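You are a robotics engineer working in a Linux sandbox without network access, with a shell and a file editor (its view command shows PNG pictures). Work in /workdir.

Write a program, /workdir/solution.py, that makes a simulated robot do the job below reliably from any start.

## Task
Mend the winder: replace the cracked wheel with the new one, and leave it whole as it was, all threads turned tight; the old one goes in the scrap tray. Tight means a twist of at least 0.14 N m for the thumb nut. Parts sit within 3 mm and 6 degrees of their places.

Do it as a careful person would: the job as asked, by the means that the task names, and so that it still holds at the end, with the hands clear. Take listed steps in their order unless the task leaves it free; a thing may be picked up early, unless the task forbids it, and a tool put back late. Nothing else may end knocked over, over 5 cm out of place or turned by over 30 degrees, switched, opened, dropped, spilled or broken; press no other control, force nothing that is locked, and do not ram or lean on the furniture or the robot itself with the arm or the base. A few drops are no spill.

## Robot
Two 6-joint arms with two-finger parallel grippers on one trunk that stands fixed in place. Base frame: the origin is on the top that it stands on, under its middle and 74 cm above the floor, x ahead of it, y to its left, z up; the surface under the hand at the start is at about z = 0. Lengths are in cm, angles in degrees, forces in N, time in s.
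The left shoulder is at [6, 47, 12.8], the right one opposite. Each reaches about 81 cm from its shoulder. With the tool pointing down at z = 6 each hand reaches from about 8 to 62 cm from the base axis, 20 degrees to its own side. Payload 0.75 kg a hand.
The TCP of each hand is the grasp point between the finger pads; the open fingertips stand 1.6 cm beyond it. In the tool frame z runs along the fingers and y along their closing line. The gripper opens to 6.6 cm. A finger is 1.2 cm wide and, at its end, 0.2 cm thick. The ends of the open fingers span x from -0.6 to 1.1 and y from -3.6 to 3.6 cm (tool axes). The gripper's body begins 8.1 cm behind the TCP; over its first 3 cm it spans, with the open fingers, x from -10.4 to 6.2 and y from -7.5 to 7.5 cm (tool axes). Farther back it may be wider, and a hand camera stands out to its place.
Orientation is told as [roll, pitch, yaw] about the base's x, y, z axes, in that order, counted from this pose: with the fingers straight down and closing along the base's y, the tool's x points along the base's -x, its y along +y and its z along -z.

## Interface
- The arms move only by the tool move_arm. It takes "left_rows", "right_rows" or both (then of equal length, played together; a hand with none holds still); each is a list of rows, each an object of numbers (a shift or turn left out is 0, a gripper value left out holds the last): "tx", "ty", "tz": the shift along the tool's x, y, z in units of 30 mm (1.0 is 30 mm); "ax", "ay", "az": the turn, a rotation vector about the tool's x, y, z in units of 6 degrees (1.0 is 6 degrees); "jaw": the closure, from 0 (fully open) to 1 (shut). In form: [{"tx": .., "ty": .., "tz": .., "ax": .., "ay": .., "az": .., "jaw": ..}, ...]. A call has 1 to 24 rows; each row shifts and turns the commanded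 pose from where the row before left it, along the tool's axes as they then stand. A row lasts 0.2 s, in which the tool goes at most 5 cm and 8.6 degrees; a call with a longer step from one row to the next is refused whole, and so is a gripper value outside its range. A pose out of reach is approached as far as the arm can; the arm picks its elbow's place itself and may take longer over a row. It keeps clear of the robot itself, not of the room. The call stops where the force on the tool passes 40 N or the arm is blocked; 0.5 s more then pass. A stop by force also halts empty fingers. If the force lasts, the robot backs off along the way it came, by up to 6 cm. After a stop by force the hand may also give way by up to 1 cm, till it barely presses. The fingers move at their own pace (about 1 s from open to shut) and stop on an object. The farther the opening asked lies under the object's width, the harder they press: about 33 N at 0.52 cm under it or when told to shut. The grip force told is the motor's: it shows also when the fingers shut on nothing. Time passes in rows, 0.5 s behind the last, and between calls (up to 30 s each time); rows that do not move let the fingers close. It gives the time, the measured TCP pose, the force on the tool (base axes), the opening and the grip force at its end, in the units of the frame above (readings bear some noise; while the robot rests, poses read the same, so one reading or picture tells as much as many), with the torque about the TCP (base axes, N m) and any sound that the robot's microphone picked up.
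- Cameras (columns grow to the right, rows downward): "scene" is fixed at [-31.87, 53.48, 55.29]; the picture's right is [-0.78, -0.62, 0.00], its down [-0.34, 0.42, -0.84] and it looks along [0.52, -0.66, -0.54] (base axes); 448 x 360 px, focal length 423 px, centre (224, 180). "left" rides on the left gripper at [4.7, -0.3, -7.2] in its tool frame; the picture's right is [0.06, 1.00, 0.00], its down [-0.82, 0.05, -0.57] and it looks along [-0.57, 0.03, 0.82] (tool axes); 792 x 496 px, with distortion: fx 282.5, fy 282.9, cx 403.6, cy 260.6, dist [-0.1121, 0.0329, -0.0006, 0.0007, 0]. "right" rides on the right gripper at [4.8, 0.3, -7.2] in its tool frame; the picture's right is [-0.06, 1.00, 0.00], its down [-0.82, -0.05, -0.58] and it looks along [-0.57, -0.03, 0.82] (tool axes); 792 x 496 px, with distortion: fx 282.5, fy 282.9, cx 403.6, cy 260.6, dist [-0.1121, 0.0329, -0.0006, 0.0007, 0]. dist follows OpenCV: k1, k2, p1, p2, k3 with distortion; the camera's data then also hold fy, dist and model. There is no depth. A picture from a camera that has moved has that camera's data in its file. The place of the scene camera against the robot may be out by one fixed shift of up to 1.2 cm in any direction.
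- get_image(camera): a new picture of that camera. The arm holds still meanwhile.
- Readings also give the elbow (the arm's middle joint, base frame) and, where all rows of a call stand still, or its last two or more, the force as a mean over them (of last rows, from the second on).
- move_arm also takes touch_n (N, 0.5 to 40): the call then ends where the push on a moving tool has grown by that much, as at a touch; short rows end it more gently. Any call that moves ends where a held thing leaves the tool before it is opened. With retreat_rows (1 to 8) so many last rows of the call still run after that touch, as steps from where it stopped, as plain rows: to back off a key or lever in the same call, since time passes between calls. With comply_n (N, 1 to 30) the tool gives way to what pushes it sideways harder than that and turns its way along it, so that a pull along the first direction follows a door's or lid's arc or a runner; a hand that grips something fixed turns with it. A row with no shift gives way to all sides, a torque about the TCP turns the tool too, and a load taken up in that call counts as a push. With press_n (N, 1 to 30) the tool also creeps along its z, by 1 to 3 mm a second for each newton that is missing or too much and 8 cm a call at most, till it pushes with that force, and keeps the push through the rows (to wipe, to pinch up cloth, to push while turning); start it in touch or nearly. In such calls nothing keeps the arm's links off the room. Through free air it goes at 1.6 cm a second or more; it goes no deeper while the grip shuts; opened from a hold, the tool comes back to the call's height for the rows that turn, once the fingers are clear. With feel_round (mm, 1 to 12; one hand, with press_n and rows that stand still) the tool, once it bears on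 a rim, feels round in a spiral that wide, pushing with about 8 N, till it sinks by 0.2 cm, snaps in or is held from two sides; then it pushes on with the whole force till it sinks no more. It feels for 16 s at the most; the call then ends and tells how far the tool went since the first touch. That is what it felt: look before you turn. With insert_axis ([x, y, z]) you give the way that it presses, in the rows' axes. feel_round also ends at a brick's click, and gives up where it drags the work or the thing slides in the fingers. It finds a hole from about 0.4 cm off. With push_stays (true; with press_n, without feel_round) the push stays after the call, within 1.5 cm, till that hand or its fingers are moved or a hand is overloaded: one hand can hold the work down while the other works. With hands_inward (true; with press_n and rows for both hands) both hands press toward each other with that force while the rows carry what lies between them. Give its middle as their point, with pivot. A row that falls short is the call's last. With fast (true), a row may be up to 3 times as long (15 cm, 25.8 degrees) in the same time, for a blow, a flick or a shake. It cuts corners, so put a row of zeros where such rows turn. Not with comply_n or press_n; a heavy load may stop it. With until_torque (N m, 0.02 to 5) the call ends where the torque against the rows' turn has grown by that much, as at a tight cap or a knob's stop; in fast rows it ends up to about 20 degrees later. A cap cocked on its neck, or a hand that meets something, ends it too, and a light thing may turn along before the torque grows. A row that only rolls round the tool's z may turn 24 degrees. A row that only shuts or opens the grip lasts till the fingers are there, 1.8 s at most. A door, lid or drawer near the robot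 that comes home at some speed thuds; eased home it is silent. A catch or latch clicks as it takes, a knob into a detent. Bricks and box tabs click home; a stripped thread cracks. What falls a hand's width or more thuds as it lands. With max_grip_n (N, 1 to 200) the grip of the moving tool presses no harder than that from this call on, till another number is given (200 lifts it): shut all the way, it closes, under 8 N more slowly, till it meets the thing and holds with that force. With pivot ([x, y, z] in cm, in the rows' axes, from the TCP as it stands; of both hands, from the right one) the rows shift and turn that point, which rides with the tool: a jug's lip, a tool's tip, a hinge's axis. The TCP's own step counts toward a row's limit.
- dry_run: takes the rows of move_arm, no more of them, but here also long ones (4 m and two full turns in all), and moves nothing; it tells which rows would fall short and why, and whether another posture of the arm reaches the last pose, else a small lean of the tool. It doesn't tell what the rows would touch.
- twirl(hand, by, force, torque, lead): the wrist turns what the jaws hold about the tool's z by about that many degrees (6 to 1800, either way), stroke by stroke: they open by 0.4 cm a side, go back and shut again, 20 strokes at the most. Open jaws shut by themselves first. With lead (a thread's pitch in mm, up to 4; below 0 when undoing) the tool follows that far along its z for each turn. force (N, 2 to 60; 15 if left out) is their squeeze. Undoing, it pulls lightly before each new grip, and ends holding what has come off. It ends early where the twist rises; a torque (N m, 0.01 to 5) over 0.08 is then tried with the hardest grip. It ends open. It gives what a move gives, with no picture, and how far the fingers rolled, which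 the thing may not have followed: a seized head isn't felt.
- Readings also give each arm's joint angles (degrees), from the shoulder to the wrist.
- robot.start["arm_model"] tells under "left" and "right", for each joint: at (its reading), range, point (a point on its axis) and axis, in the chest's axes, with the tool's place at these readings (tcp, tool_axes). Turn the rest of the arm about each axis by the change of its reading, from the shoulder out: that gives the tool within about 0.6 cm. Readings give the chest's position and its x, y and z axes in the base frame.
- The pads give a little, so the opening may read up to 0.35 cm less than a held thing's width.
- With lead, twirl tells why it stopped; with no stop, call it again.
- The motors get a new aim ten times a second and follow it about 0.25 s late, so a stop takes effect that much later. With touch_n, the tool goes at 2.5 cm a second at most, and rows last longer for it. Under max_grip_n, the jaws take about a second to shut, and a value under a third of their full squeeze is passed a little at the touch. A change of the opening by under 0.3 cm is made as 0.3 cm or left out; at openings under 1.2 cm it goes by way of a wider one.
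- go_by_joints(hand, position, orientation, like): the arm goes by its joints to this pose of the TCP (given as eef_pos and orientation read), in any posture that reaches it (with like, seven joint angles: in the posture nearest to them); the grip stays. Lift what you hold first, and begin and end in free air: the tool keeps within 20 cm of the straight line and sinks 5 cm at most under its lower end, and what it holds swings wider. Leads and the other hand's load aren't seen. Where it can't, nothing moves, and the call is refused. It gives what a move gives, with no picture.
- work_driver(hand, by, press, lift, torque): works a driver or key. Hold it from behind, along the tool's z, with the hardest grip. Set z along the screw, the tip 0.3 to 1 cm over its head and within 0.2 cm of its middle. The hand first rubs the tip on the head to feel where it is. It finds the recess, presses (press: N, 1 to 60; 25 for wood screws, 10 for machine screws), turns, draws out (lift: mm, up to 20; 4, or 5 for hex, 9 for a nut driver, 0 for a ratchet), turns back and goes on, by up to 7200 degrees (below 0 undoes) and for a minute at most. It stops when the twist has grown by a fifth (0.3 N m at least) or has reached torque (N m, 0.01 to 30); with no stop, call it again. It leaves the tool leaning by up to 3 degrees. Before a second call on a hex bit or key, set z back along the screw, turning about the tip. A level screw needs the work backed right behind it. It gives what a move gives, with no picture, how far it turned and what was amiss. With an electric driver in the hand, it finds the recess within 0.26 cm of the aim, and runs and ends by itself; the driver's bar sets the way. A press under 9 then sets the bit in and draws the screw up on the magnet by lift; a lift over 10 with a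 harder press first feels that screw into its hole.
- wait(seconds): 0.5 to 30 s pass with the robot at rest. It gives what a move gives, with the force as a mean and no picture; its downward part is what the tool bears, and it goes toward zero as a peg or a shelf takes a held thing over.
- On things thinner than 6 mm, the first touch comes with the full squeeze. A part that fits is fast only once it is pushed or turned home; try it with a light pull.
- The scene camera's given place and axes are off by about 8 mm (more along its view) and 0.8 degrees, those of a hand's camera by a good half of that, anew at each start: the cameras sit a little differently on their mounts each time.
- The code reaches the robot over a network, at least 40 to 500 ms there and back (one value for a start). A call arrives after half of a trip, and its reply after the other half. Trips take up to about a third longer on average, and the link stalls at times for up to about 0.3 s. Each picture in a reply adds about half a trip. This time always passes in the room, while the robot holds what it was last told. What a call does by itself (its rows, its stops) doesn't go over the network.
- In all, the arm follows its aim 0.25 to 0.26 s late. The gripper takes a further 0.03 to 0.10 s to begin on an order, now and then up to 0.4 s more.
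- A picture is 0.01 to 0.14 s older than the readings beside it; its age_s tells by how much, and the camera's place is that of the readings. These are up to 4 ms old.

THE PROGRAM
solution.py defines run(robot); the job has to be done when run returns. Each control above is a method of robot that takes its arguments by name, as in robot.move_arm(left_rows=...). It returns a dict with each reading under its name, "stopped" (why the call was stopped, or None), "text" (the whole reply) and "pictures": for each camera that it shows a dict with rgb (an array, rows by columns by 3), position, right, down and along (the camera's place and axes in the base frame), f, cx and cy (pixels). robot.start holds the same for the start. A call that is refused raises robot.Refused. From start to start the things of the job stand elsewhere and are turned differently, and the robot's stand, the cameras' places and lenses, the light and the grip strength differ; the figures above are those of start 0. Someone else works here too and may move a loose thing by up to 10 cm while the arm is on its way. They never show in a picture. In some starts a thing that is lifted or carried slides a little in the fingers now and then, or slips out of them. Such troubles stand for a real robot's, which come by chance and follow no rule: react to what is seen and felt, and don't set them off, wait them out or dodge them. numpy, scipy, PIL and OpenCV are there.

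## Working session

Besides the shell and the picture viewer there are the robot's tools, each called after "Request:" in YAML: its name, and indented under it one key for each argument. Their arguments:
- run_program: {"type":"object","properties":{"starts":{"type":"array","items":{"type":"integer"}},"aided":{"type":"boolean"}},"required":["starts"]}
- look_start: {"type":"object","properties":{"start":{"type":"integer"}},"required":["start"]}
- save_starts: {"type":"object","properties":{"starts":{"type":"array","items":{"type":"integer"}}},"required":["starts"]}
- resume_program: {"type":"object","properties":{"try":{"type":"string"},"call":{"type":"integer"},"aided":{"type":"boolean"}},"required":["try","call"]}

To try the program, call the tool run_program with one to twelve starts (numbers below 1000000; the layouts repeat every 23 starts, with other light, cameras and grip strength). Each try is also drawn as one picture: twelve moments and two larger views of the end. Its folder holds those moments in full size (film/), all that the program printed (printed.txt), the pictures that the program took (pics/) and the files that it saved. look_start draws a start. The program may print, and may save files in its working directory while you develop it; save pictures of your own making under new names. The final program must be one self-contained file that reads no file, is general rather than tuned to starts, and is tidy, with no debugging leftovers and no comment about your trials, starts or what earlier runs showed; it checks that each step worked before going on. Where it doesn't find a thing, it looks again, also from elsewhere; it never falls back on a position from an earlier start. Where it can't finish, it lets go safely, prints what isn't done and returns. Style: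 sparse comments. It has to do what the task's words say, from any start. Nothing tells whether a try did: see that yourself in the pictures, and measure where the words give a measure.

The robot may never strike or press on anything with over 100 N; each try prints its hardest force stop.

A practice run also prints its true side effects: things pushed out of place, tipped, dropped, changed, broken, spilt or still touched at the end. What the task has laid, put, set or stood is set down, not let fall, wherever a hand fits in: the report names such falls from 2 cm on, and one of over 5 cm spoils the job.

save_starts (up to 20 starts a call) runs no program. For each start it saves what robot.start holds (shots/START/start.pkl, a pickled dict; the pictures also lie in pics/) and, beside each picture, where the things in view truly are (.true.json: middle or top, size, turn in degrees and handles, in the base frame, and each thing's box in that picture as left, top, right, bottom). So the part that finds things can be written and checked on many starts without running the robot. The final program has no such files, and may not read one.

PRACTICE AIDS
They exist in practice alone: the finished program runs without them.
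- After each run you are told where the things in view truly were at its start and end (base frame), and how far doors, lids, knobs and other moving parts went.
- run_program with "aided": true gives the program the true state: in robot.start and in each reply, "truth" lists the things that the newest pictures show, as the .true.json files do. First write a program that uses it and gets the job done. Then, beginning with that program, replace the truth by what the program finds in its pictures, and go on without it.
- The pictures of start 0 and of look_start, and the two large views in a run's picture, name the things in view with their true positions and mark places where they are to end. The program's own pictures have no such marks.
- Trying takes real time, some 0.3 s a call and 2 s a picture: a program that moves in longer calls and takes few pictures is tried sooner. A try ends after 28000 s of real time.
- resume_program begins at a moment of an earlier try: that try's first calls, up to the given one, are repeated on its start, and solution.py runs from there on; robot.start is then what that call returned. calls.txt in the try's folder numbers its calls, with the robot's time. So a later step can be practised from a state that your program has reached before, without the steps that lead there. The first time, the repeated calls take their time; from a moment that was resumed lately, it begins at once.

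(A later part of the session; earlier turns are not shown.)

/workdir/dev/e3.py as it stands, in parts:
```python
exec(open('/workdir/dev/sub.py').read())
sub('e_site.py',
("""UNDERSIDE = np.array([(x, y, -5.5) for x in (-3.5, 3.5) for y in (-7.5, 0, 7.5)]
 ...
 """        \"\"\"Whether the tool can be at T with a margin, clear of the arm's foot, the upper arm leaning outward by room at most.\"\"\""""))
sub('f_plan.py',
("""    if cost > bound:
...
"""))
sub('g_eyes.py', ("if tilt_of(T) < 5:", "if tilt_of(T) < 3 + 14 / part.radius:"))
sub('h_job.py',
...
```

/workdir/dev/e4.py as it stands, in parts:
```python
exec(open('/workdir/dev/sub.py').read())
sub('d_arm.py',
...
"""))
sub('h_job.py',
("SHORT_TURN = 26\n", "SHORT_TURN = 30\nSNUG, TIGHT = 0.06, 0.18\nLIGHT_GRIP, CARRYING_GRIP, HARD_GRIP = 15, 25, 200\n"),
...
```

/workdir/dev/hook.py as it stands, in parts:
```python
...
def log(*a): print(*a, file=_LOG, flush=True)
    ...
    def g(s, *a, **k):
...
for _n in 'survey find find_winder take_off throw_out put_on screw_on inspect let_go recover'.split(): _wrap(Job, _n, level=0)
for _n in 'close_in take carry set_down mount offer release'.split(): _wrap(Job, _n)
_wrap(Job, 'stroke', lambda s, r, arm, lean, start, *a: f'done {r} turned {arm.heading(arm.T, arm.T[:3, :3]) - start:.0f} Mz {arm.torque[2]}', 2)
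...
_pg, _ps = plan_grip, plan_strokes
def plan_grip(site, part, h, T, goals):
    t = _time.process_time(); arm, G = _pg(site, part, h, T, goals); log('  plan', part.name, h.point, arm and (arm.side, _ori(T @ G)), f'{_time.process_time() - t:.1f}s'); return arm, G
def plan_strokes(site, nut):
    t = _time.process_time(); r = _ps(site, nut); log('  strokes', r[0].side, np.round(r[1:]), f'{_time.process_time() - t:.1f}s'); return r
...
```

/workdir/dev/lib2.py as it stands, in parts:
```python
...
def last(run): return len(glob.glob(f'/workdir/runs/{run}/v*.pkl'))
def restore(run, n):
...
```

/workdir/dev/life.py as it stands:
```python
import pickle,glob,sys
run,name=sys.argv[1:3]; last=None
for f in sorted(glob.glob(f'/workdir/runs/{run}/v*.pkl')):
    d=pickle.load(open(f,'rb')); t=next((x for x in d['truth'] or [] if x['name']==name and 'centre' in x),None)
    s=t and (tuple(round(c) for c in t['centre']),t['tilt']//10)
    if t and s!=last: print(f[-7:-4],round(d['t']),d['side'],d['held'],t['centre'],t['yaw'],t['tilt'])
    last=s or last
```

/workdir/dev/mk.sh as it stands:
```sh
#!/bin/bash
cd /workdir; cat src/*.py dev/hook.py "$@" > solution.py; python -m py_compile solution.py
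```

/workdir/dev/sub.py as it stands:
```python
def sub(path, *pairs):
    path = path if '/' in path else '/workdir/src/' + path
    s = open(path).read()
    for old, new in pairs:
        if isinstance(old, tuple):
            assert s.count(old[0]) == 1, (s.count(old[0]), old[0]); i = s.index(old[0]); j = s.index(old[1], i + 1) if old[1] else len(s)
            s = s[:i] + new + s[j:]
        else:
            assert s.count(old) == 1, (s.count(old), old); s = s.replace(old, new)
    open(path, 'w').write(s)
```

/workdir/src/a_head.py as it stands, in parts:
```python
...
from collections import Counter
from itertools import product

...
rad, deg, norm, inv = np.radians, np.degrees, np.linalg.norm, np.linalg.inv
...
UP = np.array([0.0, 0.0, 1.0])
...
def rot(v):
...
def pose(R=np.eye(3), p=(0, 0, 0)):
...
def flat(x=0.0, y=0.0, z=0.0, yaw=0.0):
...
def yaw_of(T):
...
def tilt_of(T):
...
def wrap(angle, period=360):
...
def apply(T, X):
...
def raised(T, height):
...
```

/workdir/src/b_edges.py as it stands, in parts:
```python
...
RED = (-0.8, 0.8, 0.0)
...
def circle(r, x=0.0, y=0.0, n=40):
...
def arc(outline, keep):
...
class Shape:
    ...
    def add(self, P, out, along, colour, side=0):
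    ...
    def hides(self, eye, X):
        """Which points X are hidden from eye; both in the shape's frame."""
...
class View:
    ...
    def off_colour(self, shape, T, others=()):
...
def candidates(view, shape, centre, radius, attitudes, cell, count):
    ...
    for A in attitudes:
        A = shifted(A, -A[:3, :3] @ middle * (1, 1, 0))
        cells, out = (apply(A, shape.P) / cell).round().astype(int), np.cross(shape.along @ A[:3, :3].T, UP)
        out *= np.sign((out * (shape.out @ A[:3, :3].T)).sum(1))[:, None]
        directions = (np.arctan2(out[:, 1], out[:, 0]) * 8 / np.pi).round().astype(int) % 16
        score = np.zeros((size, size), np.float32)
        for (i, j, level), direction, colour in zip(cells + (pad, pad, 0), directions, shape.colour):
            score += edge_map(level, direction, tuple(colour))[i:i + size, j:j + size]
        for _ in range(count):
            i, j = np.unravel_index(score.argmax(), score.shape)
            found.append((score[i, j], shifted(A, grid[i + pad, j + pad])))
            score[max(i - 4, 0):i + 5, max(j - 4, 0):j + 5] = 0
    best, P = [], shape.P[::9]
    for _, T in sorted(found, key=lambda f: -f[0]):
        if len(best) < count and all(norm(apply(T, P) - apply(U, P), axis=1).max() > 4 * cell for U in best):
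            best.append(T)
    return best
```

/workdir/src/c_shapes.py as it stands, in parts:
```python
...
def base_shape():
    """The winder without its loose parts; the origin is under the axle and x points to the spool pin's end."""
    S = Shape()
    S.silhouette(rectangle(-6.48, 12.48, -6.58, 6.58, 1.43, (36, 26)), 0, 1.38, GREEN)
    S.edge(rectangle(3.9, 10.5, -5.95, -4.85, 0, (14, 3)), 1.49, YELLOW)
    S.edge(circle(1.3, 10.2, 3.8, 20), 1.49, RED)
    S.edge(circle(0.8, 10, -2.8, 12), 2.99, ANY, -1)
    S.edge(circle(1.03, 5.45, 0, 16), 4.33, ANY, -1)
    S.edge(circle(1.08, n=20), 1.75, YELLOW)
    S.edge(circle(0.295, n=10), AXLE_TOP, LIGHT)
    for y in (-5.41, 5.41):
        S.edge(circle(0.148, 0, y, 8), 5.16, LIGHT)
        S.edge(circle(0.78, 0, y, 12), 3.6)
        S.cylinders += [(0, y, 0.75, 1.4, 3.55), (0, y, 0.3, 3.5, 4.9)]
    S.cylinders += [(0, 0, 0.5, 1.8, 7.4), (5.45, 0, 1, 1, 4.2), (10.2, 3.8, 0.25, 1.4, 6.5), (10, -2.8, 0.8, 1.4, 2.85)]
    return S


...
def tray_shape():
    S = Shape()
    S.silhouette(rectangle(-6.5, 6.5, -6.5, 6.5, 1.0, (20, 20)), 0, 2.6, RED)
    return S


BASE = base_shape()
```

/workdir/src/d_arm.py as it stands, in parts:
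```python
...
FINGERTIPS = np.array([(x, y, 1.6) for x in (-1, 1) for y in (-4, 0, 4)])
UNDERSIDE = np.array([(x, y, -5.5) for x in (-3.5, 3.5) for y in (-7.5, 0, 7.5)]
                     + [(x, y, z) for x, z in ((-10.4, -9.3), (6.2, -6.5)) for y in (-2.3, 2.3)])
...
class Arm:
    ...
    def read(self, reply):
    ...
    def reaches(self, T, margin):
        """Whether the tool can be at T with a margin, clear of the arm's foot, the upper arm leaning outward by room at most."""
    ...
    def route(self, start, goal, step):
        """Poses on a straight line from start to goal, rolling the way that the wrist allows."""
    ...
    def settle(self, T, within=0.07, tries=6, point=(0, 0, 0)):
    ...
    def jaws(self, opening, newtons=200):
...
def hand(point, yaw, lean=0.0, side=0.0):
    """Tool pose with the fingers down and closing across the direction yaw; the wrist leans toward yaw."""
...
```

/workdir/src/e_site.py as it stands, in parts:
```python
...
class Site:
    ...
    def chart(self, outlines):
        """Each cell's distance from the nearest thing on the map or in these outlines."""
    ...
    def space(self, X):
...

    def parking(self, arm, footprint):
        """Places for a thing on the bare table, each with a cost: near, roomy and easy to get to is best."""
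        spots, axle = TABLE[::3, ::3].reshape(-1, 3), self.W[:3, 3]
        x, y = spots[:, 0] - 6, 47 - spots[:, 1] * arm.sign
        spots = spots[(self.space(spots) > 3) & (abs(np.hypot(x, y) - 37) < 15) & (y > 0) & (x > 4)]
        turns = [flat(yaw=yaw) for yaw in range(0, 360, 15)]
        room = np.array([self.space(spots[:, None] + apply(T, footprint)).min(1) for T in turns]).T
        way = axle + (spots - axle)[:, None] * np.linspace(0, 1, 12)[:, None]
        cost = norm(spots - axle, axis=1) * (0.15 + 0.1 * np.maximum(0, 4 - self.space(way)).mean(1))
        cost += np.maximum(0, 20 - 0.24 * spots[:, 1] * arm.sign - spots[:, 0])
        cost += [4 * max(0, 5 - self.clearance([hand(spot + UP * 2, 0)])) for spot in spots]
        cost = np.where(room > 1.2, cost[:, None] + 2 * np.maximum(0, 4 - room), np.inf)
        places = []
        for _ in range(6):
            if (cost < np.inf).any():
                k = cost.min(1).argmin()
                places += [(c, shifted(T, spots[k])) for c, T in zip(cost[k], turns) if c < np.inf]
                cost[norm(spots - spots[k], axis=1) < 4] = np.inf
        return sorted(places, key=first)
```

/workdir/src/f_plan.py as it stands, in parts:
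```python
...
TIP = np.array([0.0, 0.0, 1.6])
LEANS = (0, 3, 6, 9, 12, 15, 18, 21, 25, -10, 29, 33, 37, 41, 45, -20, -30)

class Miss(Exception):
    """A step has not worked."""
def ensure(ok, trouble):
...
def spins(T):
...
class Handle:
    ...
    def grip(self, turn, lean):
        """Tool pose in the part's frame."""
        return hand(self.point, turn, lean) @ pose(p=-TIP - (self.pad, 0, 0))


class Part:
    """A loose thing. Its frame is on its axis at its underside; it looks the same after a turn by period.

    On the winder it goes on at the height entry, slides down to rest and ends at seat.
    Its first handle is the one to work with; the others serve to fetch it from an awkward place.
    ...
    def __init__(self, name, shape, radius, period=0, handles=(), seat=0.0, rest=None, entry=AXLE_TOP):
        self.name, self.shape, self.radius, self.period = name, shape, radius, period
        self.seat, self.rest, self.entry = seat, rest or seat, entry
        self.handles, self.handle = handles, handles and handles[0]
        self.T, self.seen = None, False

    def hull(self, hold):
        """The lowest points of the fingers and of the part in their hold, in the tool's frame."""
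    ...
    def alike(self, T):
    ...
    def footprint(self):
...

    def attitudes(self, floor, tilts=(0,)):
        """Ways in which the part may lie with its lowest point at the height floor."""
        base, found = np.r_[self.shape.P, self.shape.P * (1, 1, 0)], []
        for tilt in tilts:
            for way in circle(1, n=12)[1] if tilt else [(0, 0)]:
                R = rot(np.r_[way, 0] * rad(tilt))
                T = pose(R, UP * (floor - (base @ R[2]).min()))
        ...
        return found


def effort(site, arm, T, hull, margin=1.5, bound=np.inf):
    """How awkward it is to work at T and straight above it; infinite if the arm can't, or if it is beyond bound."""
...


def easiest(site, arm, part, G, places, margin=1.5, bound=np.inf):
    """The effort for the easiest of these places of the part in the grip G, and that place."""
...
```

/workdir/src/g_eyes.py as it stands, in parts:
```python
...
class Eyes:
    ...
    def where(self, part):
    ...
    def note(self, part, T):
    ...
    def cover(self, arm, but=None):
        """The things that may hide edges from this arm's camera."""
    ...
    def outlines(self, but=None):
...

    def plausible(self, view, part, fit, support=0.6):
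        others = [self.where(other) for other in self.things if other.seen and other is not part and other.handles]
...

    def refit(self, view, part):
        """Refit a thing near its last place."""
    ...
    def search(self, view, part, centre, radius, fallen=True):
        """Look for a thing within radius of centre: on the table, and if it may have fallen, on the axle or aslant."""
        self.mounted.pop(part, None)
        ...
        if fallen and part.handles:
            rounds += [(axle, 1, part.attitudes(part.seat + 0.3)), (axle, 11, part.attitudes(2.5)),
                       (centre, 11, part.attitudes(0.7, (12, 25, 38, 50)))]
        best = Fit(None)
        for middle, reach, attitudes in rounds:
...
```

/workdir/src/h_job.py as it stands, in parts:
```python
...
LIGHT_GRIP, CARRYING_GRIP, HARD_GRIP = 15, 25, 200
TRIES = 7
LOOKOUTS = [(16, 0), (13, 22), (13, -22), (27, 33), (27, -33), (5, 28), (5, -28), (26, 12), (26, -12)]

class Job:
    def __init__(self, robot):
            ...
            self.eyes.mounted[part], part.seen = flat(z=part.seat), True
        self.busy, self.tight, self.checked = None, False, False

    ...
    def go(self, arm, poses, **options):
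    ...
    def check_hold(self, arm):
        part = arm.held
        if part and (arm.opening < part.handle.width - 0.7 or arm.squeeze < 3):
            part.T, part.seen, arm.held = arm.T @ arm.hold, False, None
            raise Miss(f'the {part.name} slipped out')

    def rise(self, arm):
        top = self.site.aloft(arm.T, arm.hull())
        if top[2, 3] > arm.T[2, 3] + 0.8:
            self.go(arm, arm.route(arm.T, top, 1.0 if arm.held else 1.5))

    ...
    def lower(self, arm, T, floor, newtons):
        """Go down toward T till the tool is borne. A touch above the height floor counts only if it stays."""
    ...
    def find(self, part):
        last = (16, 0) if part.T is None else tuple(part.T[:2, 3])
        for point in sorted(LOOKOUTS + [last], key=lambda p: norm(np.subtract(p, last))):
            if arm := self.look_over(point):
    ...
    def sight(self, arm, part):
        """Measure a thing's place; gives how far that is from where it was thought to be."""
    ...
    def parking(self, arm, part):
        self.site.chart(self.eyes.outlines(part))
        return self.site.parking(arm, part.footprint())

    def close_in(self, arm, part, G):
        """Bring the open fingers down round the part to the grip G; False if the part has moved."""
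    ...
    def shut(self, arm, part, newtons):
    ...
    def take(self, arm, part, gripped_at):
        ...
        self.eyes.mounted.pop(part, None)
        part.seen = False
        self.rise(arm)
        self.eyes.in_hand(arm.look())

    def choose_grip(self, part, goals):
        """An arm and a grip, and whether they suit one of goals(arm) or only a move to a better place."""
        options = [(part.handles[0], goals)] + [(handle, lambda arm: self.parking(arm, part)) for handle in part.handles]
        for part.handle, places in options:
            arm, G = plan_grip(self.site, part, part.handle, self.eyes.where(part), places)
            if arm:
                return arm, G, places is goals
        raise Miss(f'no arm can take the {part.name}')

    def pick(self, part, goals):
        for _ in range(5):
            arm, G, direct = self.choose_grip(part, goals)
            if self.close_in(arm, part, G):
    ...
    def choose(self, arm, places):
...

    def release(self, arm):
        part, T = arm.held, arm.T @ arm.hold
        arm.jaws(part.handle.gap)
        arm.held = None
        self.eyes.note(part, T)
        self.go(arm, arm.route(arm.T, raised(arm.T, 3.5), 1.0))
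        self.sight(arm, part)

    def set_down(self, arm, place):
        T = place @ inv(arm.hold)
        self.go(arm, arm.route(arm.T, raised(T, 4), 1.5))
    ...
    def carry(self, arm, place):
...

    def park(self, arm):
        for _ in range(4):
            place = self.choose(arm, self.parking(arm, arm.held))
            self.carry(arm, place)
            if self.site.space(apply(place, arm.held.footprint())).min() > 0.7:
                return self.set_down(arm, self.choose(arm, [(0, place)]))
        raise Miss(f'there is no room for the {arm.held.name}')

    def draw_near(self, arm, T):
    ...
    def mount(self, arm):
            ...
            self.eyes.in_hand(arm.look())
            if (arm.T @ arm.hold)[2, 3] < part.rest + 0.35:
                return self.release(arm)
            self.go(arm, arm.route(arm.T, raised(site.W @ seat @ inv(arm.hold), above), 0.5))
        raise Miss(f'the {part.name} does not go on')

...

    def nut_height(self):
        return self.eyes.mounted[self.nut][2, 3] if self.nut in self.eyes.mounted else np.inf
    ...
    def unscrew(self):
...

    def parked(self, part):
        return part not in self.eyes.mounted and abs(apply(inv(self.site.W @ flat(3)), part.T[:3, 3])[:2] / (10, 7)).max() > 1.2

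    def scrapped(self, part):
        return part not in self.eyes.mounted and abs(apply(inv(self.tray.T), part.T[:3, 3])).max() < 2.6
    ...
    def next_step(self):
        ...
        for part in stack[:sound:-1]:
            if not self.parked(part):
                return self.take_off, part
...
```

```bash
cd /workdir; sed -n '645,681p' runs/030_start143/log.txt | sed -E 's/  +/ /g' | cut -c1-175; python3 dev/life.py 030_start143 'thumb nut' | head -8; python3 dev/life.py 030_start143 'crank' | tail -4
```

```text
 in_hand 0.83/46 hold [-0.29 -0. 1.95] [ 1.2 -5.7 -10.2] at [31.83 31.03 5.59] [-0.2 -2.2 0.3] TRUE [31.8 31.3 5.6] yaw -144 tilt 0
 MOUNT left t=722
 [725] l [18.44 15.45 16.6 ] [ 1.2 5.4 25.3] F [-1.7 5.4 -3.4] Mz -0.06 op 2.73 21.5 
 look 85 left
 in_hand 0.91/50 hold [-0.31 0. 1.96] [ 1.3 -6.1 -10.2] at [18.53 15.53 14.62] [ 0.8 -0.9 35.4] TRUE [18.7 15.8 14.6] yaw -109 tilt 2
 winder 0.92/102 True [ 16.96 5.64 -84.66] [-0.8 0. -0.7 1.9 2. 0.2] TRUE [17.24 6.09] -85.0
 [728] l [17.07 5.6 11.8 ] [ 0.6 5.4 25.3] F [-1.9 9.2 -1.8] Mz -0.05 op 2.73 22.1 
 look 86 left
 in_hand 0.86/47 hold [-0.28 0. 1.94] [ 1.3 -5.8 -10.2] at w[0.01 0.19 9.84] [ 0.2 -0.5 120. ] TRUEw [ 0.08 -0.05 9.8 ] yaw -24 tilt 2
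 winder 0.99/152 True [ 16.96 5.62 -84.66] [-0.7 0.1 -0.7 1.9 1.9 0.2] TRUE [17.24 6.09] -85.0
 OFFER left t=728
 [730] l [16.86 5.42 10.17] [-0. 6. 24.8] F [ 0.6 -1.4 3. ] Mz 0.05 op 2.73 22.6 
 [731] l [16.97 5.69 10.14] [ 0.3 5.4 25.4] F [ 2.8 -9.8 -1.8] Mz -0.07 op 2.73 22.5 
 [732] l [16.74 5.62 10.22] [ 0.2 6.2 24.8] F [-3. 6.4 -2. ] Mz 0.04 op 2.73 22.5 
 [733] l [17.04 5.64 10.23] [ 0.2 5.7 25.5] F [-1.8 9.2 -1.6] Mz -0.02 op 2.73 22.4 
 look 87 left
 in_hand 0.79/42 hold [-0.25 -0. 1.9 ] [ 1.2 -5.3 -10.2] at w[-0.04 0.13 8.31] [ 0. 0.3 120.3] TRUEw [-0.11 -0.03 8.3 ] yaw -24 tilt 2
 winder 0.99/142 True [ 16.96 5.62 -84.65] [-0.8 -0. -0.6 1.9 1.9 0.1] TRUE [17.24 6.09] -85.0
 [735] l [17.04 5.57 10.05] [ 0.3 5.5 25.6] F [-1.1 9. -0.8] Mz -0.07 op 2.73 22.2 
 [736] l [16.93 5.52 10.25] [-0. 5.3 25.2] F [ 2.9 -8.3 -2.1] Mz 0.11 op 2.73 22.5 
 [737] l [16.88 5.56 10.18] [-0. 5.4 25. ] F [ 0.5 -3.7 2.5] Mz -0.09 op 2.73 22.6 
 look 88 left
 in_hand 0.84/46 hold [-0.27 0.01 1.93] [ 1.1 -5.3 -10.2] at w[ 0.02 -0. 8.23] [ -0.1 -0. 119.9] TRUEw [ 0.08 -0.15 8.2 ] yaw -24 tilt 2
 winder 0.99/149 True [ 16.96 5.62 -84.64] [-0.8 -0. -0.5 1.9 1.9 0.1] TRUE [17.24 6.09] -85.0
 [740] l [16.91 5.56 9.33] [-0. 5.4 24.8] F [ 0.3 1.1 -1.2] Mz -0.02 op 2.73 22.5 stopped in row 6 (left hand): the force on the tool changed by as much
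 [742] l [16.96 5.6 8.86] [ 0.6 5.2 25.3] F [ 0.3 -0.8 -9.5] Mz 0.01 op 2.73 22.2 stopped in row 2 (left hand): the force on the tool changed by as much
 lower left 9.1 7.0 touched True dz 0.71 w[-0.05 0.08 6.91] [ 0.5 -0.2 120.1]
 look 89 left
 in_hand 0.86/47 hold [-0.3 0.01 1.88] [ 1.6 -7.3 -10.2] at w[-0.05 0.11 6.97] [ -0. -2.3 120.1] TRUEw [-0.01 -0.04 7.1 ] yaw -23 tilt 0
 RELEASE left t=742
 [744] l [16.79 5.99 9.01] [ 1.9 5.2 25.3] F [ 0. 1.1 -1.6] Mz -0.11 op 3.84 0.0 
 [746] l [16.52 6.29 12.93] [ 3.1 5.5 25.2] F [-0.5 0.1 -5.2] Mz -0.06 op 3.84 0.1 
 look 90 left
 winder 0.99/171 True [ 16.96 5.62 -84.63] [-0.8 -0. -0.6 1.9 1.9 0.1] TRUE [17.24 6.09] -85.0
 refit thumb nut 0.34/22 False TRUE [ 0.5 23.6 -0.6] yaw -28 tilt 90
 search thumb nut 12.0 0.37/25 0.58/39 0.00/0 0.00/0 0.67/44 0.40/26 0.37/19 0.29/19 0.43/29 0.30/20 0.00/0 0.55/20 0.50/30 0.33/22 0.33/22 0.44/29 0.30/20 0.57/38 0.00/0 0.00
!! MISS in release : the thumb nut is not where it was 0.37/25 0.58/39 0.00/0 0.00/0 0.67/44 0.40/26 0.37/19 0.29/19 0.43/29 0.30/20 0.00/0 0.55/20 0.50/30 0.33/22 0.33/22 0.4
001 2 left None [17.2, 6.0, 7.0] -85.0 0
019 235 left None [17.2, 6.0, 7.5] 70.0 0
026 370 left thumb nut [17.3, 6.5, 11.1] -63.0 1
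027 374 left thumb nut [31.5, 31.2, 6.3] -145.0 3
028 383 left None [31.8, 31.1, 0.8] -144.0 0
084 722 left thumb nut [31.8, 31.3, 6.3] -144.0 0
085 725 left thumb nut [18.7, 15.8, 15.4] -109.0 2
086 728 left thumb nut [17.2, 6.0, 10.7] -109.0 2
078 691 left crank [17.1, 6.7, 12.0] -85.0 0
079 696 left crank [17.1, 6.6, 10.1] -86.0 1
080 701 left crank [17.2, 6.5, 7.2] -86.0 0
090 746 left None [17.1, 6.9, 7.3] -87.0 12
```

```bash
cd /workdir; python3 dev/ov.py 030_start143 88 89 90 91 -r -c 4 -b 230 60 580 400; tail -n +1 runs/030_start143/calls.txt | awk '$0~/ 7(3[7-9]|4[0-7])\./' | cut -c1-260
```

```text
396 737.2 s move_arm
397 737.6 s get_image
398 740.2 s move_arm
399 741.9 s move_arm
400 742.3 s get_image
401 743.9 s move_arm
402 745.5 s move_arm
403 745.9 s get_image
```

View /workdir/pics/m.png

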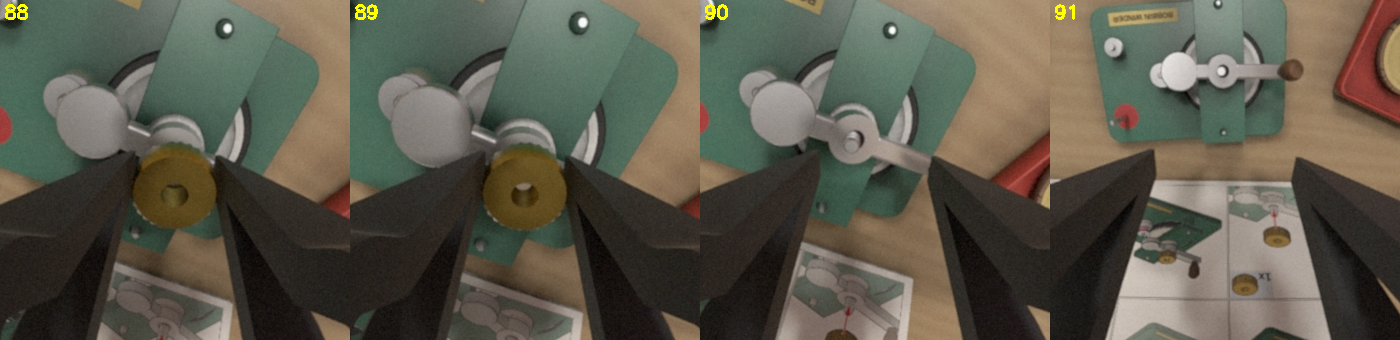

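```bash
cd /workdir; cat > dev/spring.py <<'E'
import sys,glob,re,numpy as np
from collections import defaultdict
R=defaultdict(list)
def P(l):
    m=re.match(r' +\[\d+\] [lr] \[([^\]]*)\] \[([^\]]*)\] F \[([^\]]*)\]',l)
    return m and np.array([[float(x) for x in g.split()] for g in m.groups()])
for d in sorted(sum([glob.glob(f'/workdir/runs/{a}_*') for a in sys.argv[1:]],[])):
    L=open(d+'/log.txt').read().split('\n'); step=''
    for i,l in enumerate(L):
        if re.match('[A-Z_]+ ',l): step=' '.join(l.split()[:2])
        if l.startswith(' RELEASE'):
            a=next(P(x) for x in L[i::-1] if P(x) is not None); b,c=[P(x) for x in L[i:i+12] if P(x) is not None][:2]
            ya=np.radians(a[1,2]); y=np.array([-np.sin(ya),np.cos(ya),0])
            R[step].append((abs((b[0]-a[0])@y),abs((c[0]-a[0])@y),a[2,2],d[-12:]))
for k,v in R.items():
    A=np.array([x[:3] for x in v]); print(k,len(v),'open',np.percentile(A[:,0],[50,90,100]).round(2),'lift',np.percentile(A[:,1],[50,90,100]).round(2),'Fz',np.percentile(A[:,2],[0,10,50,90]).round(1))
print([(round(x[0],2),round(x[1],2),x[2],x[3][-3:]) for x in sorted(R['PUT_ON thumb'],key=lambda x:-x[1])[:10]])
E
python3 dev/spring.py 023 028 029 030 | sed 's/np.float64//g'
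```

```text
TAKE_OFF thumb 27 open [0.04 0.12 0.14] lift [0.11 0.3  0.51] Fz [-3.  -2.  -0.5  1.5]
TAKE_OFF crank 31 open [0.05 0.2  0.34] lift [0.15 0.26 0.47] Fz [-2.8 -1.3 -0.3  1.3]
TAKE_OFF bearing 31 open [0.04 0.3  0.58] lift [0.12 0.56 0.64] Fz [-1.9 -1.2  0.4  2.2]
THROW_OUT cracked 35 open [0.07 0.2  0.35] lift [0.22 0.51 0.7 ] Fz [-2.6 -0.7 -0.1  1. ]
RECOVER t=296 1 open [0. 0. 0.] lift [0.04 0.04 0.04] Fz [-0.7 -0.7 -0.7 -0.7]
PUT_ON new 36 open [0.09 0.26 0.34] lift [0.28 0.53 0.62] Fz [-3.8 -2.6 -0.6  1.6]
PUT_ON bearing 39 open [0.09 0.24 0.38] lift [0.3  0.44 0.63] Fz [-3.9 -2.5 -0.5  0.6]
PUT_ON crank 32 open [0.11 0.22 0.27] lift [0.23 0.44 0.59] Fz [-3.2 -2.9 -0.2  0.6]
PUT_ON thumb 32 open [0.19 0.35 0.43] lift [0.3  0.53 0.81] Fz [-9.5 -4.1 -2.   1. ]
RECOVER t=540 1 open [0.05 0.05 0.05] lift [0.1 0.1 0.1] Fz [-0.1 -0.1 -0.1 -0.1]
RECOVER t=394 1 open [0. 0. 0.] lift [0.03 0.03 0.03] Fz [0.3 0.3 0.3 0.3]
RECOVER t=290 1 open [0.07 0.07 0.07] lift [0.18 0.18 0.18] Fz [-0.2 -0.2 -0.2 -0.2]
RECOVER t=154 1 open [0. 0. 0.] lift [0.01 0.01 0.01] Fz [-1.6 -1.6 -1.6 -1.6]
RECOVER t=350 1 open [0.01 0.01 0.01] lift [0.04 0.04 0.04] Fz [-0.7 -0.7 -0.7 -0.7]
[((0.43), (0.81), (-9.5), '143'), ((0.39), (0.75), (-2.1), '131'), ((0.37), (0.58), (-2.1), '120'), ((0.36), (0.54), (-7.7), '116'), ((0.25), (0.49), (-2.1), '112'), ((0.24), (0.47), (-4.7), '123'), ((0.29), (0.44), (-2.5), '128'), ((0.24), (0.43), (-2.1), '132'), ((0.25), (0.43), (-4.1), '115'), ((0.26), (0.42), (-1.5), '113')]
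```

```bash
cd /workdir; cat > /tmp/e.py <<'E'
exec(open('/workdir/dev/sub.py').read())
sub('c_shapes.py',
 ('''(10, -2.8, 0.8, 1.4, 2.85)]
''', '''(10, -2.8, 0.8, 1.4, 2.85)]
    S.boxes += [np.array([(-6.2, -6.3, -2), (12.2, 6.3, 1.3)])]
'''),
 ('''(20, 20)), 0, 2.6, RED)
''', '''(20, 20)), 0, 2.6, RED)
    for s in (-1, 1):
        S.boxes += [np.sort([(6 * s, -6, 0), (6.4 * s, 6, 2.5)], 0), np.sort([(-6, 6 * s, 0), (6, 6.4 * s, 2.5)], 0)]
'''))
sub('f_plan.py',
 ('45, -20, -30)', '45, -20, -30, 55, 65, 75)'),
 ('''        return hand(self.point, turn, lean) @ pose(p=-TIP - (self.pad, 0, 0))
''', '''        return hand(self.point, turn, lean) @ pose(p=-TIP - (self.pad, 0, 0))

    def fingers(self):
        """Points that fill the open fingers, in the tool's frame."""
        return np.array([(x, s * (self.gap / 2 + y), 1.6 - h) for h in range(4) for s in (-1, 1)
                         for x in np.linspace(-0.3 - 0.37 * h, 0.75 + 0.2 * h, 4) for y in np.linspace(-0.2, 0.45 + 0.45 * h, 4)])
'''),
 (('    def attitudes(', 'def effort('), '''    def resting(self, tilt, floor=0.0):
        """The part's pose when it is tilted by this rotation vector (degrees) and its lowest point is at the height floor."""
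        R = rot(rad(tilt))
        return pose(R, UP * (floor - (np.r_[self.shape.P, self.shape.P * (1, 1, 0)] @ R[2]).min()))

    def attitudes(self, floor, tilts=(0,)):
        ways = np.c_[circle(1, n=12)[1], np.zeros(12)] if any(tilts) else [UP]
        return [flat(yaw=yaw) @ self.resting(way * tilt, floor)
                for tilt in tilts for way in ways for yaw in np.arange(0, self.period or 1, 7.5)]

    def sides(self, floor):
        tilts = (90, -90, 105, -105) if self.period else (90,)
        return [flat(yaw=yaw) @ self.resting((tilt, 0, 0), floor) for tilt in tilts for yaw in np.arange(0, 360, 7.5)]


def blocked(solids, X, way):
    """Which points X have one of the solids between them and the point at way from their middle."""
    hit = np.zeros(len(X), bool)
    for shape, T in solids:
        hit |= shape.hides(apply(inv(T), X + way), apply(inv(T), X))
    return hit


'''),
 (('def plan_grip(', 'def plan_strokes('), '''def plan_grip(site, part, T, goals, solids):
    """The arm and the grip that best take the part from T to one of goals(arm), with the fingers clear of the solids."""
    best, places, fingers = (np.inf, None, None), {arm: goals(arm) for arm in site.arms}, part.handle.fingers()
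    for lean, turn in product(LEANS, part.handle.turns):
        G, sources = part.handle.grip(turn, lean), None
        for arm in site.arms:
            cost = max(0.2 * lean, -0.5 * lean) + 0.05 * abs(wrap(turn, 90))
            least = min(map(first, places[arm]), default=np.inf)
            if cost + least < best[0]:
                sources = sources or [(6 * blocked(solids, apply(U @ G, fingers), -9 * (U @ G)[:3, 2]).sum() ** 0.5, U)
                                      for _, U in part.alike(T)]
                there, source = easiest(site, arm, part, G, sources, bound=best[0] - cost - least)
                if there < np.inf:
                    cost += there + easiest(site, arm, part, G, places[arm], bound=best[0] - cost - there)[0]
                    best = min(best, (cost, arm, inv(T) @ source @ G), key=first)
    return best[1:]


'''),
 ('''    """Which points X have one of the solids between them and the point at way from their middle."""''', '''    """Which points X meet one of the solids when they are shifted by way."""'''))
sub('g_eyes.py',
 (('    def plausible(', '    def refit('), '''    def solids(self, but):
        """Everything else whose place is known."""
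        return [(BASE, self.site.W)] + [(part.shape, self.where(part)) for part in self.things if part.seen and part is not but]

    def plausible(self, view, part, fit, support=0.6):
        if part.handles and blocked(self.solids(part), apply(fit.T, part.shape.skin) - 0.5 * UP, 0.3 * UP).mean() > 0.4:
            return False
        return (fit.support > support and fit.count > 20 and -1.2 < fit.T[2, 3] < 9
                and not view.off_colour(part.shape, fit.T, self.cover(view.arm, part)))

'''),
 ('''            rounds += [(axle, 1, part.attitudes(part.seat + 0.3)), (axle, 11, part.attitudes(2.5)),
                       (centre, 11, part.attitudes(0.7, (12, 25, 38, 50)))]
''', '''            rounds += [(axle, 1, part.attitudes(part.seat + 0.3))] + [(centre, 14, part.attitudes(z)) for z in (2.4, 4.4)]
            rounds += [(centre, 11, part.attitudes(z, (12, 25, 38, 50))) for z in (0.4, 2.4)] + [(centre, 14, part.sides(0.3))]
'''),
 ('on the axle or aslant."""', 'higher up or aslant."""'))
sub('h_job.py',
 ('TRIES = 7\n', 'TIPPING = 42\nTRIES = 7\n'),
 ('self.busy, self.tight, self.checked = None, False, False', 'self.busy, self.aside, self.tight, self.checked = None, set(), False, False'),
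 ('''        last = (16, 0) if part.T is None else tuple(part.T[:2, 3])
''', '''        last = (16, 0) if part.T is None else tuple(part.T[:2, 3] + next(part.sidesteps))
'''),
 ('''        self.site.chart(self.eyes.outlines(part))
        return self.site.parking(arm, part.footprint())
''', '''        """Places on the table. A part that was on its side is set down aslant, and topples the rest of the way."""
        self.site.chart(self.eyes.outlines(part))
        places = self.site.parking(arm, part.footprint())
        if tilt_of(part.T) > 60:
            places = [(cost, T @ part.resting((tilt, 0, 0))) for cost, T in places for tilt in (0, 30, -30)]
        return places
'''),
 ('''        part.seen = False
        self.rise(arm)''', '''        self.aside.discard(part)
        part.T, part.seen = gripped_at @ hold, False
        self.rise(arm)'''),
 (('    def choose_grip(', '    def pick('), '''    def choose_grip(self, part, goals):
        """An arm and a grip, and whether they suit one of goals(arm) or only a move to a better place."""
        solids, part.T = [] if part in self.eyes.mounted else self.eyes.solids(part), self.eyes.where(part)
        options = [(part.handles[0], goals)] + [(handle, lambda arm: self.parking(arm, part)) for handle in part.handles]
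        for part.handle, places in options:
            arm, G = plan_grip(self.site, part, part.T, places, solids)
            if arm:
                return arm, G, places is goals
        part.seen = False
        raise Miss(f'no arm can take the {part.name}')

'''),
 ('''        part.T, part.seen = gripped_at @ hold, False
''', '''        part.seen = False
'''),
 (('    def release(self, arm):', '    def set_down('), '''    def release(self, arm):
        part, T = arm.held, arm.T
        arm.jaws(part.handle.gap + 1)
        arm.held = None
        self.eyes.note(part, T @ arm.hold)
        arm.settle(raised(T, 0.2), 0.2, 2)
        self.go(arm, arm.route(arm.T, raised(T, 3.5), 1.0))
        self.sight(arm, part)

'''),
 ('''        for _ in range(4):
            place = self.choose(arm, self.parking(arm, arm.held))
            self.carry(arm, place)
            if self.site.space(apply(place, arm.held.footprint())).min() > 0.7:
                return self.set_down(arm, self.choose(arm, [(0, place)]))
        raise Miss(f'there is no room for the {arm.held.name}')
''', '''        part = arm.held
        for _ in range(4):
            place = self.choose(arm, places(arm, part) if places else self.parking(arm, part))
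            self.carry(arm, place)
            if self.site.space(apply(place, part.footprint())).min() > 0.7:
                self.set_down(arm, self.choose(arm, [(0, place)]))
                return self.aside.add(part)
        raise Miss(f'there is no room for the {part.name}')
'''.replace('places(arm, part) if places else self.parking(arm, part)', 'places or self.parking(arm, part)')),
 ('def park(self, arm):', 'def park(self, arm, places=None):'),
 ('''            if (arm.T @ arm.hold)[2, 3] < part.rest + 0.35:
                return self.release(arm)
            self.go(arm, arm.route(arm.T, raised(site.W @ seat @ inv(arm.hold), above), 0.5))
''', '''            height = (arm.T @ arm.hold)[2, 3] - part.rest
            upside_down = part is self.nut and height < -0.45
            if height < 0.35 and not upside_down:
                return self.release(arm)
            self.go(arm, arm.route(arm.T, raised(site.W @ seat @ inv(arm.hold), above), 0.5))
            if upside_down:
                print('The nut slides past the thread; turning it over.')
                return self.turn_over(arm)
'''),
 ('''    def nut_height(self):''', '''    def turn_over(self, arm):
        """Stand the held nut on its other face in two quarter turns, with a new grip in between."""
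        nut = self.nut
        grips = [raised(nut.handle.grip(0, lean), 0.3) for lean in (TIPPING, -TIPPING)]
        cost, place = min(((cost + sum(effort(self.site, arm, T @ G, FINGERTIPS) for G in grips), T)
                           for cost, T in self.parking(arm, nut)), key=first, default=(np.inf, None))
        ensure(cost < np.inf, 'there is no room to turn the nut over')
        self.park(arm, spins(place))
        yaw = yaw_of(place)
        ensure(self.close_in(arm, nut, flat(yaw=yaw - yaw_of(nut.T)) @ grips[0]), 'the nut has moved')
        centre, nut.seen = inv(arm.T) @ raised(nut.T, 0.75), False
        for regrip in (True, False):
            self.shut(arm, nut, CARRYING_GRIP)
            spot = np.r_[(arm.T @ centre)[:2, 3], 3]
            T = hand(spot, yaw, -TIPPING) @ pose(p=-centre[:3, 3])
            self.go(arm, arm.route(arm.T, raised(arm.T, 2), 1.0) + arm.route(raised(arm.T, 2), T, 1.0))
            self.lower(arm, raised(T, -3), T[2, 3] - 1.4, 6)
            arm.jaws(nut.handle.gap + 1)
            if regrip:
                T = hand((arm.T @ centre)[:3, 3], yaw, TIPPING) @ pose(p=(0, 0, -1.2))
                centre = pose(p=(0, 0, 1.2))
                self.go(arm, arm.route(arm.T, raised(arm.T, 1), 1.0) + arm.route(raised(arm.T, 1), raised(T, 1), 1.0))
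                arm.settle(T, 0.12, 4)
        self.rise(arm)

    def nut_height(self):'''),
 (('    def parked(self, part):', '    def scrapped('), ''),
 ('if not self.parked(part):', 'if part not in self.aside:'))
sub('f_plan.py', ('''        self.T, self.seen = None, False
''', '''        self.T, self.seen = None, False
        self.sidesteps = cycle([(0, 0), (5, 5), (0, 0), (5, -5)])
'''))
sub('a_head.py', ('import product', 'import cycle, product'))
sub('/workdir/dev/hook.py', ('''def plan_grip(site, part, h, T, goals):
    t = _time.process_time(); arm, G = _pg(site, part, h, T, goals); log('  plan', part.name, h.point,''', '''def plan_grip(site, part, T, *a):
    t = _time.process_time(); arm, G = _pg(site, part, T, *a); log('  plan', part.name, part.handle.point,'''),
 ("'close_in take carry", "'turn_over close_in take carry"))
E
python3 /tmp/e.py; sh dev/mk.sh; cat > /tmp/t.py <<'E'
exec(open('/workdir/dev/lib2.py').read())
for d_ in sorted(glob.glob('/workdir/runs/029_*')):
    run=d_.split('/')[-1]; j,v,d=restore(run,last(run)-1); out=[]
    for arm in j.arms:
        nut=j.nut; nut.T=np.eye(4); grips=[raised(nut.handle.grip(0,l),.3) for l in (42,-42)]
        c=[(cost+sum(effort(j.site,arm,T@G,FINGERTIPS) for G in grips),T) for cost,T in j.parking(arm,nut)]
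        cost,T=min(c,key=first); out.append(f"{arm.side[0]} n={sum(x[0]<np.inf for x in c)} {cost:.0f} {T[:2,3]} {yaw_of(T):.0f}")
    print(run[-3:],*out)
E
python3 /tmp/t.py
```

```text
124 l n=0 inf [26.   7.5] 0 r n=0 inf [ 21.5 -16.5] 0
125 l n=0 inf [11.  22.5] 0 r n=0 inf [ 18.5 -16.5] 0
126 l n=4 35 [39.5 39. ] 30 r n=1 46 [ 29. -45.] 60
127 l n=2 31 [41.  37.5] 45 r n=2 33 [ 39.5 -39. ] -45
128 l n=1 32 [39.5 39. ] 30 r n=0 inf [ 29. -33.] 0
129 l n=2 34 [27.5 40.5] -75 r n=0 inf [ 38. -36.] 0
130 l n=26 30 [38. 30.] 15 r n=0 inf [ 12.5 -18. ] 0
131 l n=1 34 [44. 33.] -60 r n=0 inf [ 11. -21.] 0
132 l n=1 43 [32.  40.5] -75 r n=0 inf [ 17. -18.] 0
133 l n=0 inf [23. 33.] 0 r n=0 inf [ 12.5 -16.5] 0
134 l n=6 38 [26.  37.5] -120 r n=0 inf [ 33.5 -37.5] 0
135 l n=5 42 [45.5 40.5] -75 r n=0 inf [ 29. -36.] 0
```

```bash
cd /workdir; cat > /tmp/t.py <<'E'
exec(open('/workdir/dev/lib2.py').read())
run='029_start133'; j,v,d=restore(run,last(run)-1); arm=j.arms[0]; nut=j.nut; print(deg(arm.limits).round(), arm.room)
for pair in ((42,-42),(45,-30),(36,-36)):
  grips=[raised(nut.handle.grip(0,l),.3) for l in pair]; print(pair, [round(apply(G,UNDERSIDE)[:,2].min(),1) for G in grips])
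  for x in range(44,13,-6):
    row=''
    for y in range(50,9,-5):
        k=sum(all(arm.reaches(flat(x,y,0,yaw)@G,1.5) and arm.reaches(flat(x,y,5,yaw)@G,1.5) for G in grips) for yaw in range(0,360,15))
        e=sum(all(effort(j.site,arm,flat(x,y,0,yaw)@G,FINGERTIPS)<np.inf for G in grips) for yaw in range(0,360,15))
        row+=f'{k:3d}/{e:<2d}' + ('#' if j.site.space(np.array([x,y,0.]))<3 else ' ')
    print(x,row)
E
python3 /tmp/t.py
```

```text
[[-175.  175.]
 [-104.   70.]
 [   2.  178.]
 [-175.  175.]
 [-105.  126.]
 [-175.  175.]] 5.0
(42, -42) [np.float64(1.8), np.float64(2.6)]
44   2/0 # 10/0   14/0   14/1   16/0   15/0   12/0 #  8/0 #  2/0 #
38   4/0 # 14/0   14/2   14/2   14/0   14/0 # 16/0 # 14/0 # 10/0 #
32   6/0 # 10/0 # 12/0   12/0 # 14/0 # 14/0 # 14/0 # 16/0 # 14/0 #
26   2/0    2/0    4/0    8/0   10/0    8/0 #  4/0 #  2/0 #  2/0 #
20   0/0 #  0/0 #  0/0    0/0    0/0    0/0 #  0/0 #  0/0 #  0/0 #
14   0/0 #  0/0 #  0/0 #  0/0    0/0    0/0 #  0/0 #  0/0 #  0/0 #
(45, -30) [np.float64(1.1), np.float64(4.6)]
44   7/3 # 14/5   16/3   18/4   17/0   14/0   14/0 # 10/0 #  4/0 #
38  10/4 # 15/7   17/8   16/6   17/3   16/0 # 16/0 # 14/0 # 11/0 #
32  10/4 # 13/5 # 13/2   14/3 # 14/4 # 16/1 # 17/0 # 16/0 # 11/0 #
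26   2/0    1/1    3/0    7/0   10/2    9/4 # 11/1 #  8/0 #  5/0 #
20   0/0 #  0/0 #  0/0    0/0    1/1    1/1 #  1/0 #  0/0 #  0/0 #
14   0/0 #  0/0 #  0/0 #  0/0    0/0    0/0 #  0/0 #  0/0 #  0/0 #
(36, -36) [np.float64(3.4), np.float64(3.6)]
44   8/0 # 19/0   18/3   19/4   18/1   18/0   16/0 # 10/0 #  6/0 #
38  11/0 # 17/1   17/7   17/4   18/0   18/0 # 18/0 # 18/0 # 12/0 #
32  12/0 # 12/0 # 12/2   14/1 # 15/0 # 17/0 # 18/0 # 18/0 # 18/0 #
26   2/0    2/0    2/0    8/0   10/0   12/1 # 10/1 #  8/0 #  4/0 #
20   0/0 #  0/0 #  0/0    0/0    0/0    0/0 #  0/0 #  1/0 #  0/0 #
14   0/0 #  0/0 #  0/0 #  0/0    0/0    0/0 #  0/0 #  0/0 #  0/0 #
```

```bash
cd /workdir; cat > /tmp/e.py <<'E'
exec(open('/workdir/dev/sub.py').read())
sub('e_site.py', ('def parking(self, arm, footprint):', 'def parking(self, arm, footprint, count=6):'), ('for _ in range(6):', 'for _ in range(count):'))
sub('h_job.py', ('TIPPING = 42\n', 'TIPPING = (44, -32)\n'),
 (('    def turn_over(', '    def nut_height('), '''    def turn_over(self, arm):
        """Stand the held nut on its other face: tip it onto its side, take a new grip and tip it again."""
        nut, site = self.nut, self.site
        grips = [raised(nut.handle.grip(0, lean), 0.2) for lean in TIPPING]
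        cost, place = min(((cost + sum(effort(site, arm, T @ G, FINGERTIPS) for G in grips), T)
                           for cost, T in site.parking(arm, nut.footprint(), 40)), key=first, default=(np.inf, None))
        ensure(cost < np.inf, 'there is no room to turn the nut over')
        self.park(arm, spins(place))
        yaw = yaw_of(place)
        ensure(self.close_in(arm, nut, flat(yaw=yaw - yaw_of(nut.T)) @ grips[0]), 'the nut has moved')
        centre, nut.seen = apply(inv(arm.T), nut.T[:3, 3] + 0.75 * UP), False
        for regrip in (True, False):
            self.shut(arm, nut, CARRYING_GRIP)
            self.rock(arm, hand(apply(arm.T, centre) * (1, 1, 0) + 2.6 * UP, yaw, TIPPING[1]) @ pose(p=-centre))
            self.lower(arm, raised(arm.T, -2.4), arm.T[2, 3] - 0.9, 6)
            arm.jaws(nut.handle.gap + 1)
            if regrip:
                spot, centre = apply(arm.T, centre), 0.7 * TIP
                self.rock(arm, hand(spot, yaw, TIPPING[0]) @ pose(p=-centre))
        self.go(arm, arm.route(arm.T, raised(arm.T, 3.5), 1.0))

    def rock(self, arm, T):
        """Lean over to T on a small arc."""
        start, end = raised(arm.T, 1.5), raised(T, 1)
        self.go(arm, arm.route(arm.T, start, 1.0) + arm.route(start, end, 1.0))
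        arm.settle(end, 0.15, 3)
        arm.settle(T, 0.15, 3)

'''))
E
python3 /tmp/e.py; sh dev/mk.sh; cat > /tmp/t.py <<'E'
exec(open('/workdir/dev/lib2.py').read())
for d_ in sorted(glob.glob('/workdir/runs/029_*')+glob.glob('/workdir/runs/023_*')):
    run=d_.split('/')[-1]; j,v,d=restore(run,last(run)-1); out=[]; t=time.time()
    for arm in j.arms:
        nut=j.nut; nut.T=np.eye(4); grips=[raised(nut.handle.grip(0,l),.2) for l in TIPPING]
        c=[(cost+sum(effort(j.site,arm,T@G,FINGERTIPS) for G in grips),T) for cost,T in j.site.parking(arm,nut.footprint(),40)]
        cost,T=min(c,key=first); out.append(f"{arm.side[0]} n={sum(x[0]<np.inf for x in c)} {cost:.0f} {T[:2,3]} {yaw_of(T):.0f}")
    print(run[-3:],*out,round(time.time()-t))
E
python3 /tmp/t.py
```

```text
112 l n=4 43 [24.5 33. ] 75 r n=3 49 [ 27.5 -42. ] 75 2
113 l n=47 32 [32.  43.5] -45 r n=59 30 [ 33.5 -31.5] 0 4
114 l n=55 34 [35.  34.5] 15 r n=17 43 [ 36.5 -43.5] -15 3
115 l n=48 34 [29.  40.5] 45 r n=6 48 [ 23. -33.] -45 3
116 l n=3 43 [30.5 33. ] 0 r n=36 38 [ 30.5 -33. ] -15 2
117 l n=8 43 [27.5 39. ] -75 r n=21 41 [ 35. -42.] 30 3
118 l n=42 33 [39.5 34.5] 15 r n=14 41 [ 32. -36.] -30 3
119 l n=9 42 [29.  43.5] 45 r n=24 34 [ 36.5 -37.5] -15 3
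120 l n=14 37 [36.5 34.5] 0 r n=50 33 [ 32. -36.] -15 3
121 l n=118 30 [29.  31.5] 45 r n=6 39 [ 35. -42.] -30 4
122 l n=27 46 [36.5 30. ] 0 r n=1 51 [ 35.  -40.5] 135 2
123 l n=5 37 [39.5 36. ] 0 r n=15 36 [ 35.  -31.5] 0 2
124 l n=2 41 [23. 33.] -105 r n=0 inf [ 21.5 -16.5] 0 1
125 l n=27 43 [39.5 37.5] 15 r n=39 37 [ 32.  -31.5] 0 3
126 l n=47 33 [33.5 39. ] 15 r n=6 40 [ 35.  -40.5] 30 3
127 l n=77 27 [38. 33.] 0 r n=61 31 [ 39.5 -39. ] -15 4
128 l n=59 28 [38.  34.5] 0 r n=10 39 [ 29. -33.] -45 3
129 l n=22 32 [36.5 45. ] 30 r n=51 30 [ 38. -36.] 0 3
130 l n=127 27 [38. 30.] 0 r n=0 inf [ 12.5 -18. ] 0 3
131 l n=64 33 [36.5 39. ] 15 r n=1 46 [ 26.  -37.5] -75 3
132 l n=54 39 [36.5 34.5] 0 r n=24 41 [ 39.5 -37.5] -15 3
133 l n=48 38 [38.  40.5] 15 r n=0 inf [ 12.5 -16.5] 0 2
134 l n=41 35 [36.5 39. ] 15 r n=22 40 [ 36.5 -40.5] 30 3
135 l n=27 38 [35. 42.] 15 r n=1 50 [ 45.5 -45. ] 105 2
```

```bash
cd /workdir; cat > dev/flip.py <<'E'


# ---- dev: leave the nut upside down after taking it off
_to = Job.take_off; _FL = [0]
def _take_off(s, part):
    if part is s.nut and part in s.eyes.mounted and not _FL[0]:
        arm = s.unscrew(); _FL[0] = 1; s.turn_over(arm); return
    _to(s, part)
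Job.take_off = _take_off
E
sh dev/mk.sh dev/flip.py
```

```text
(no output)
```

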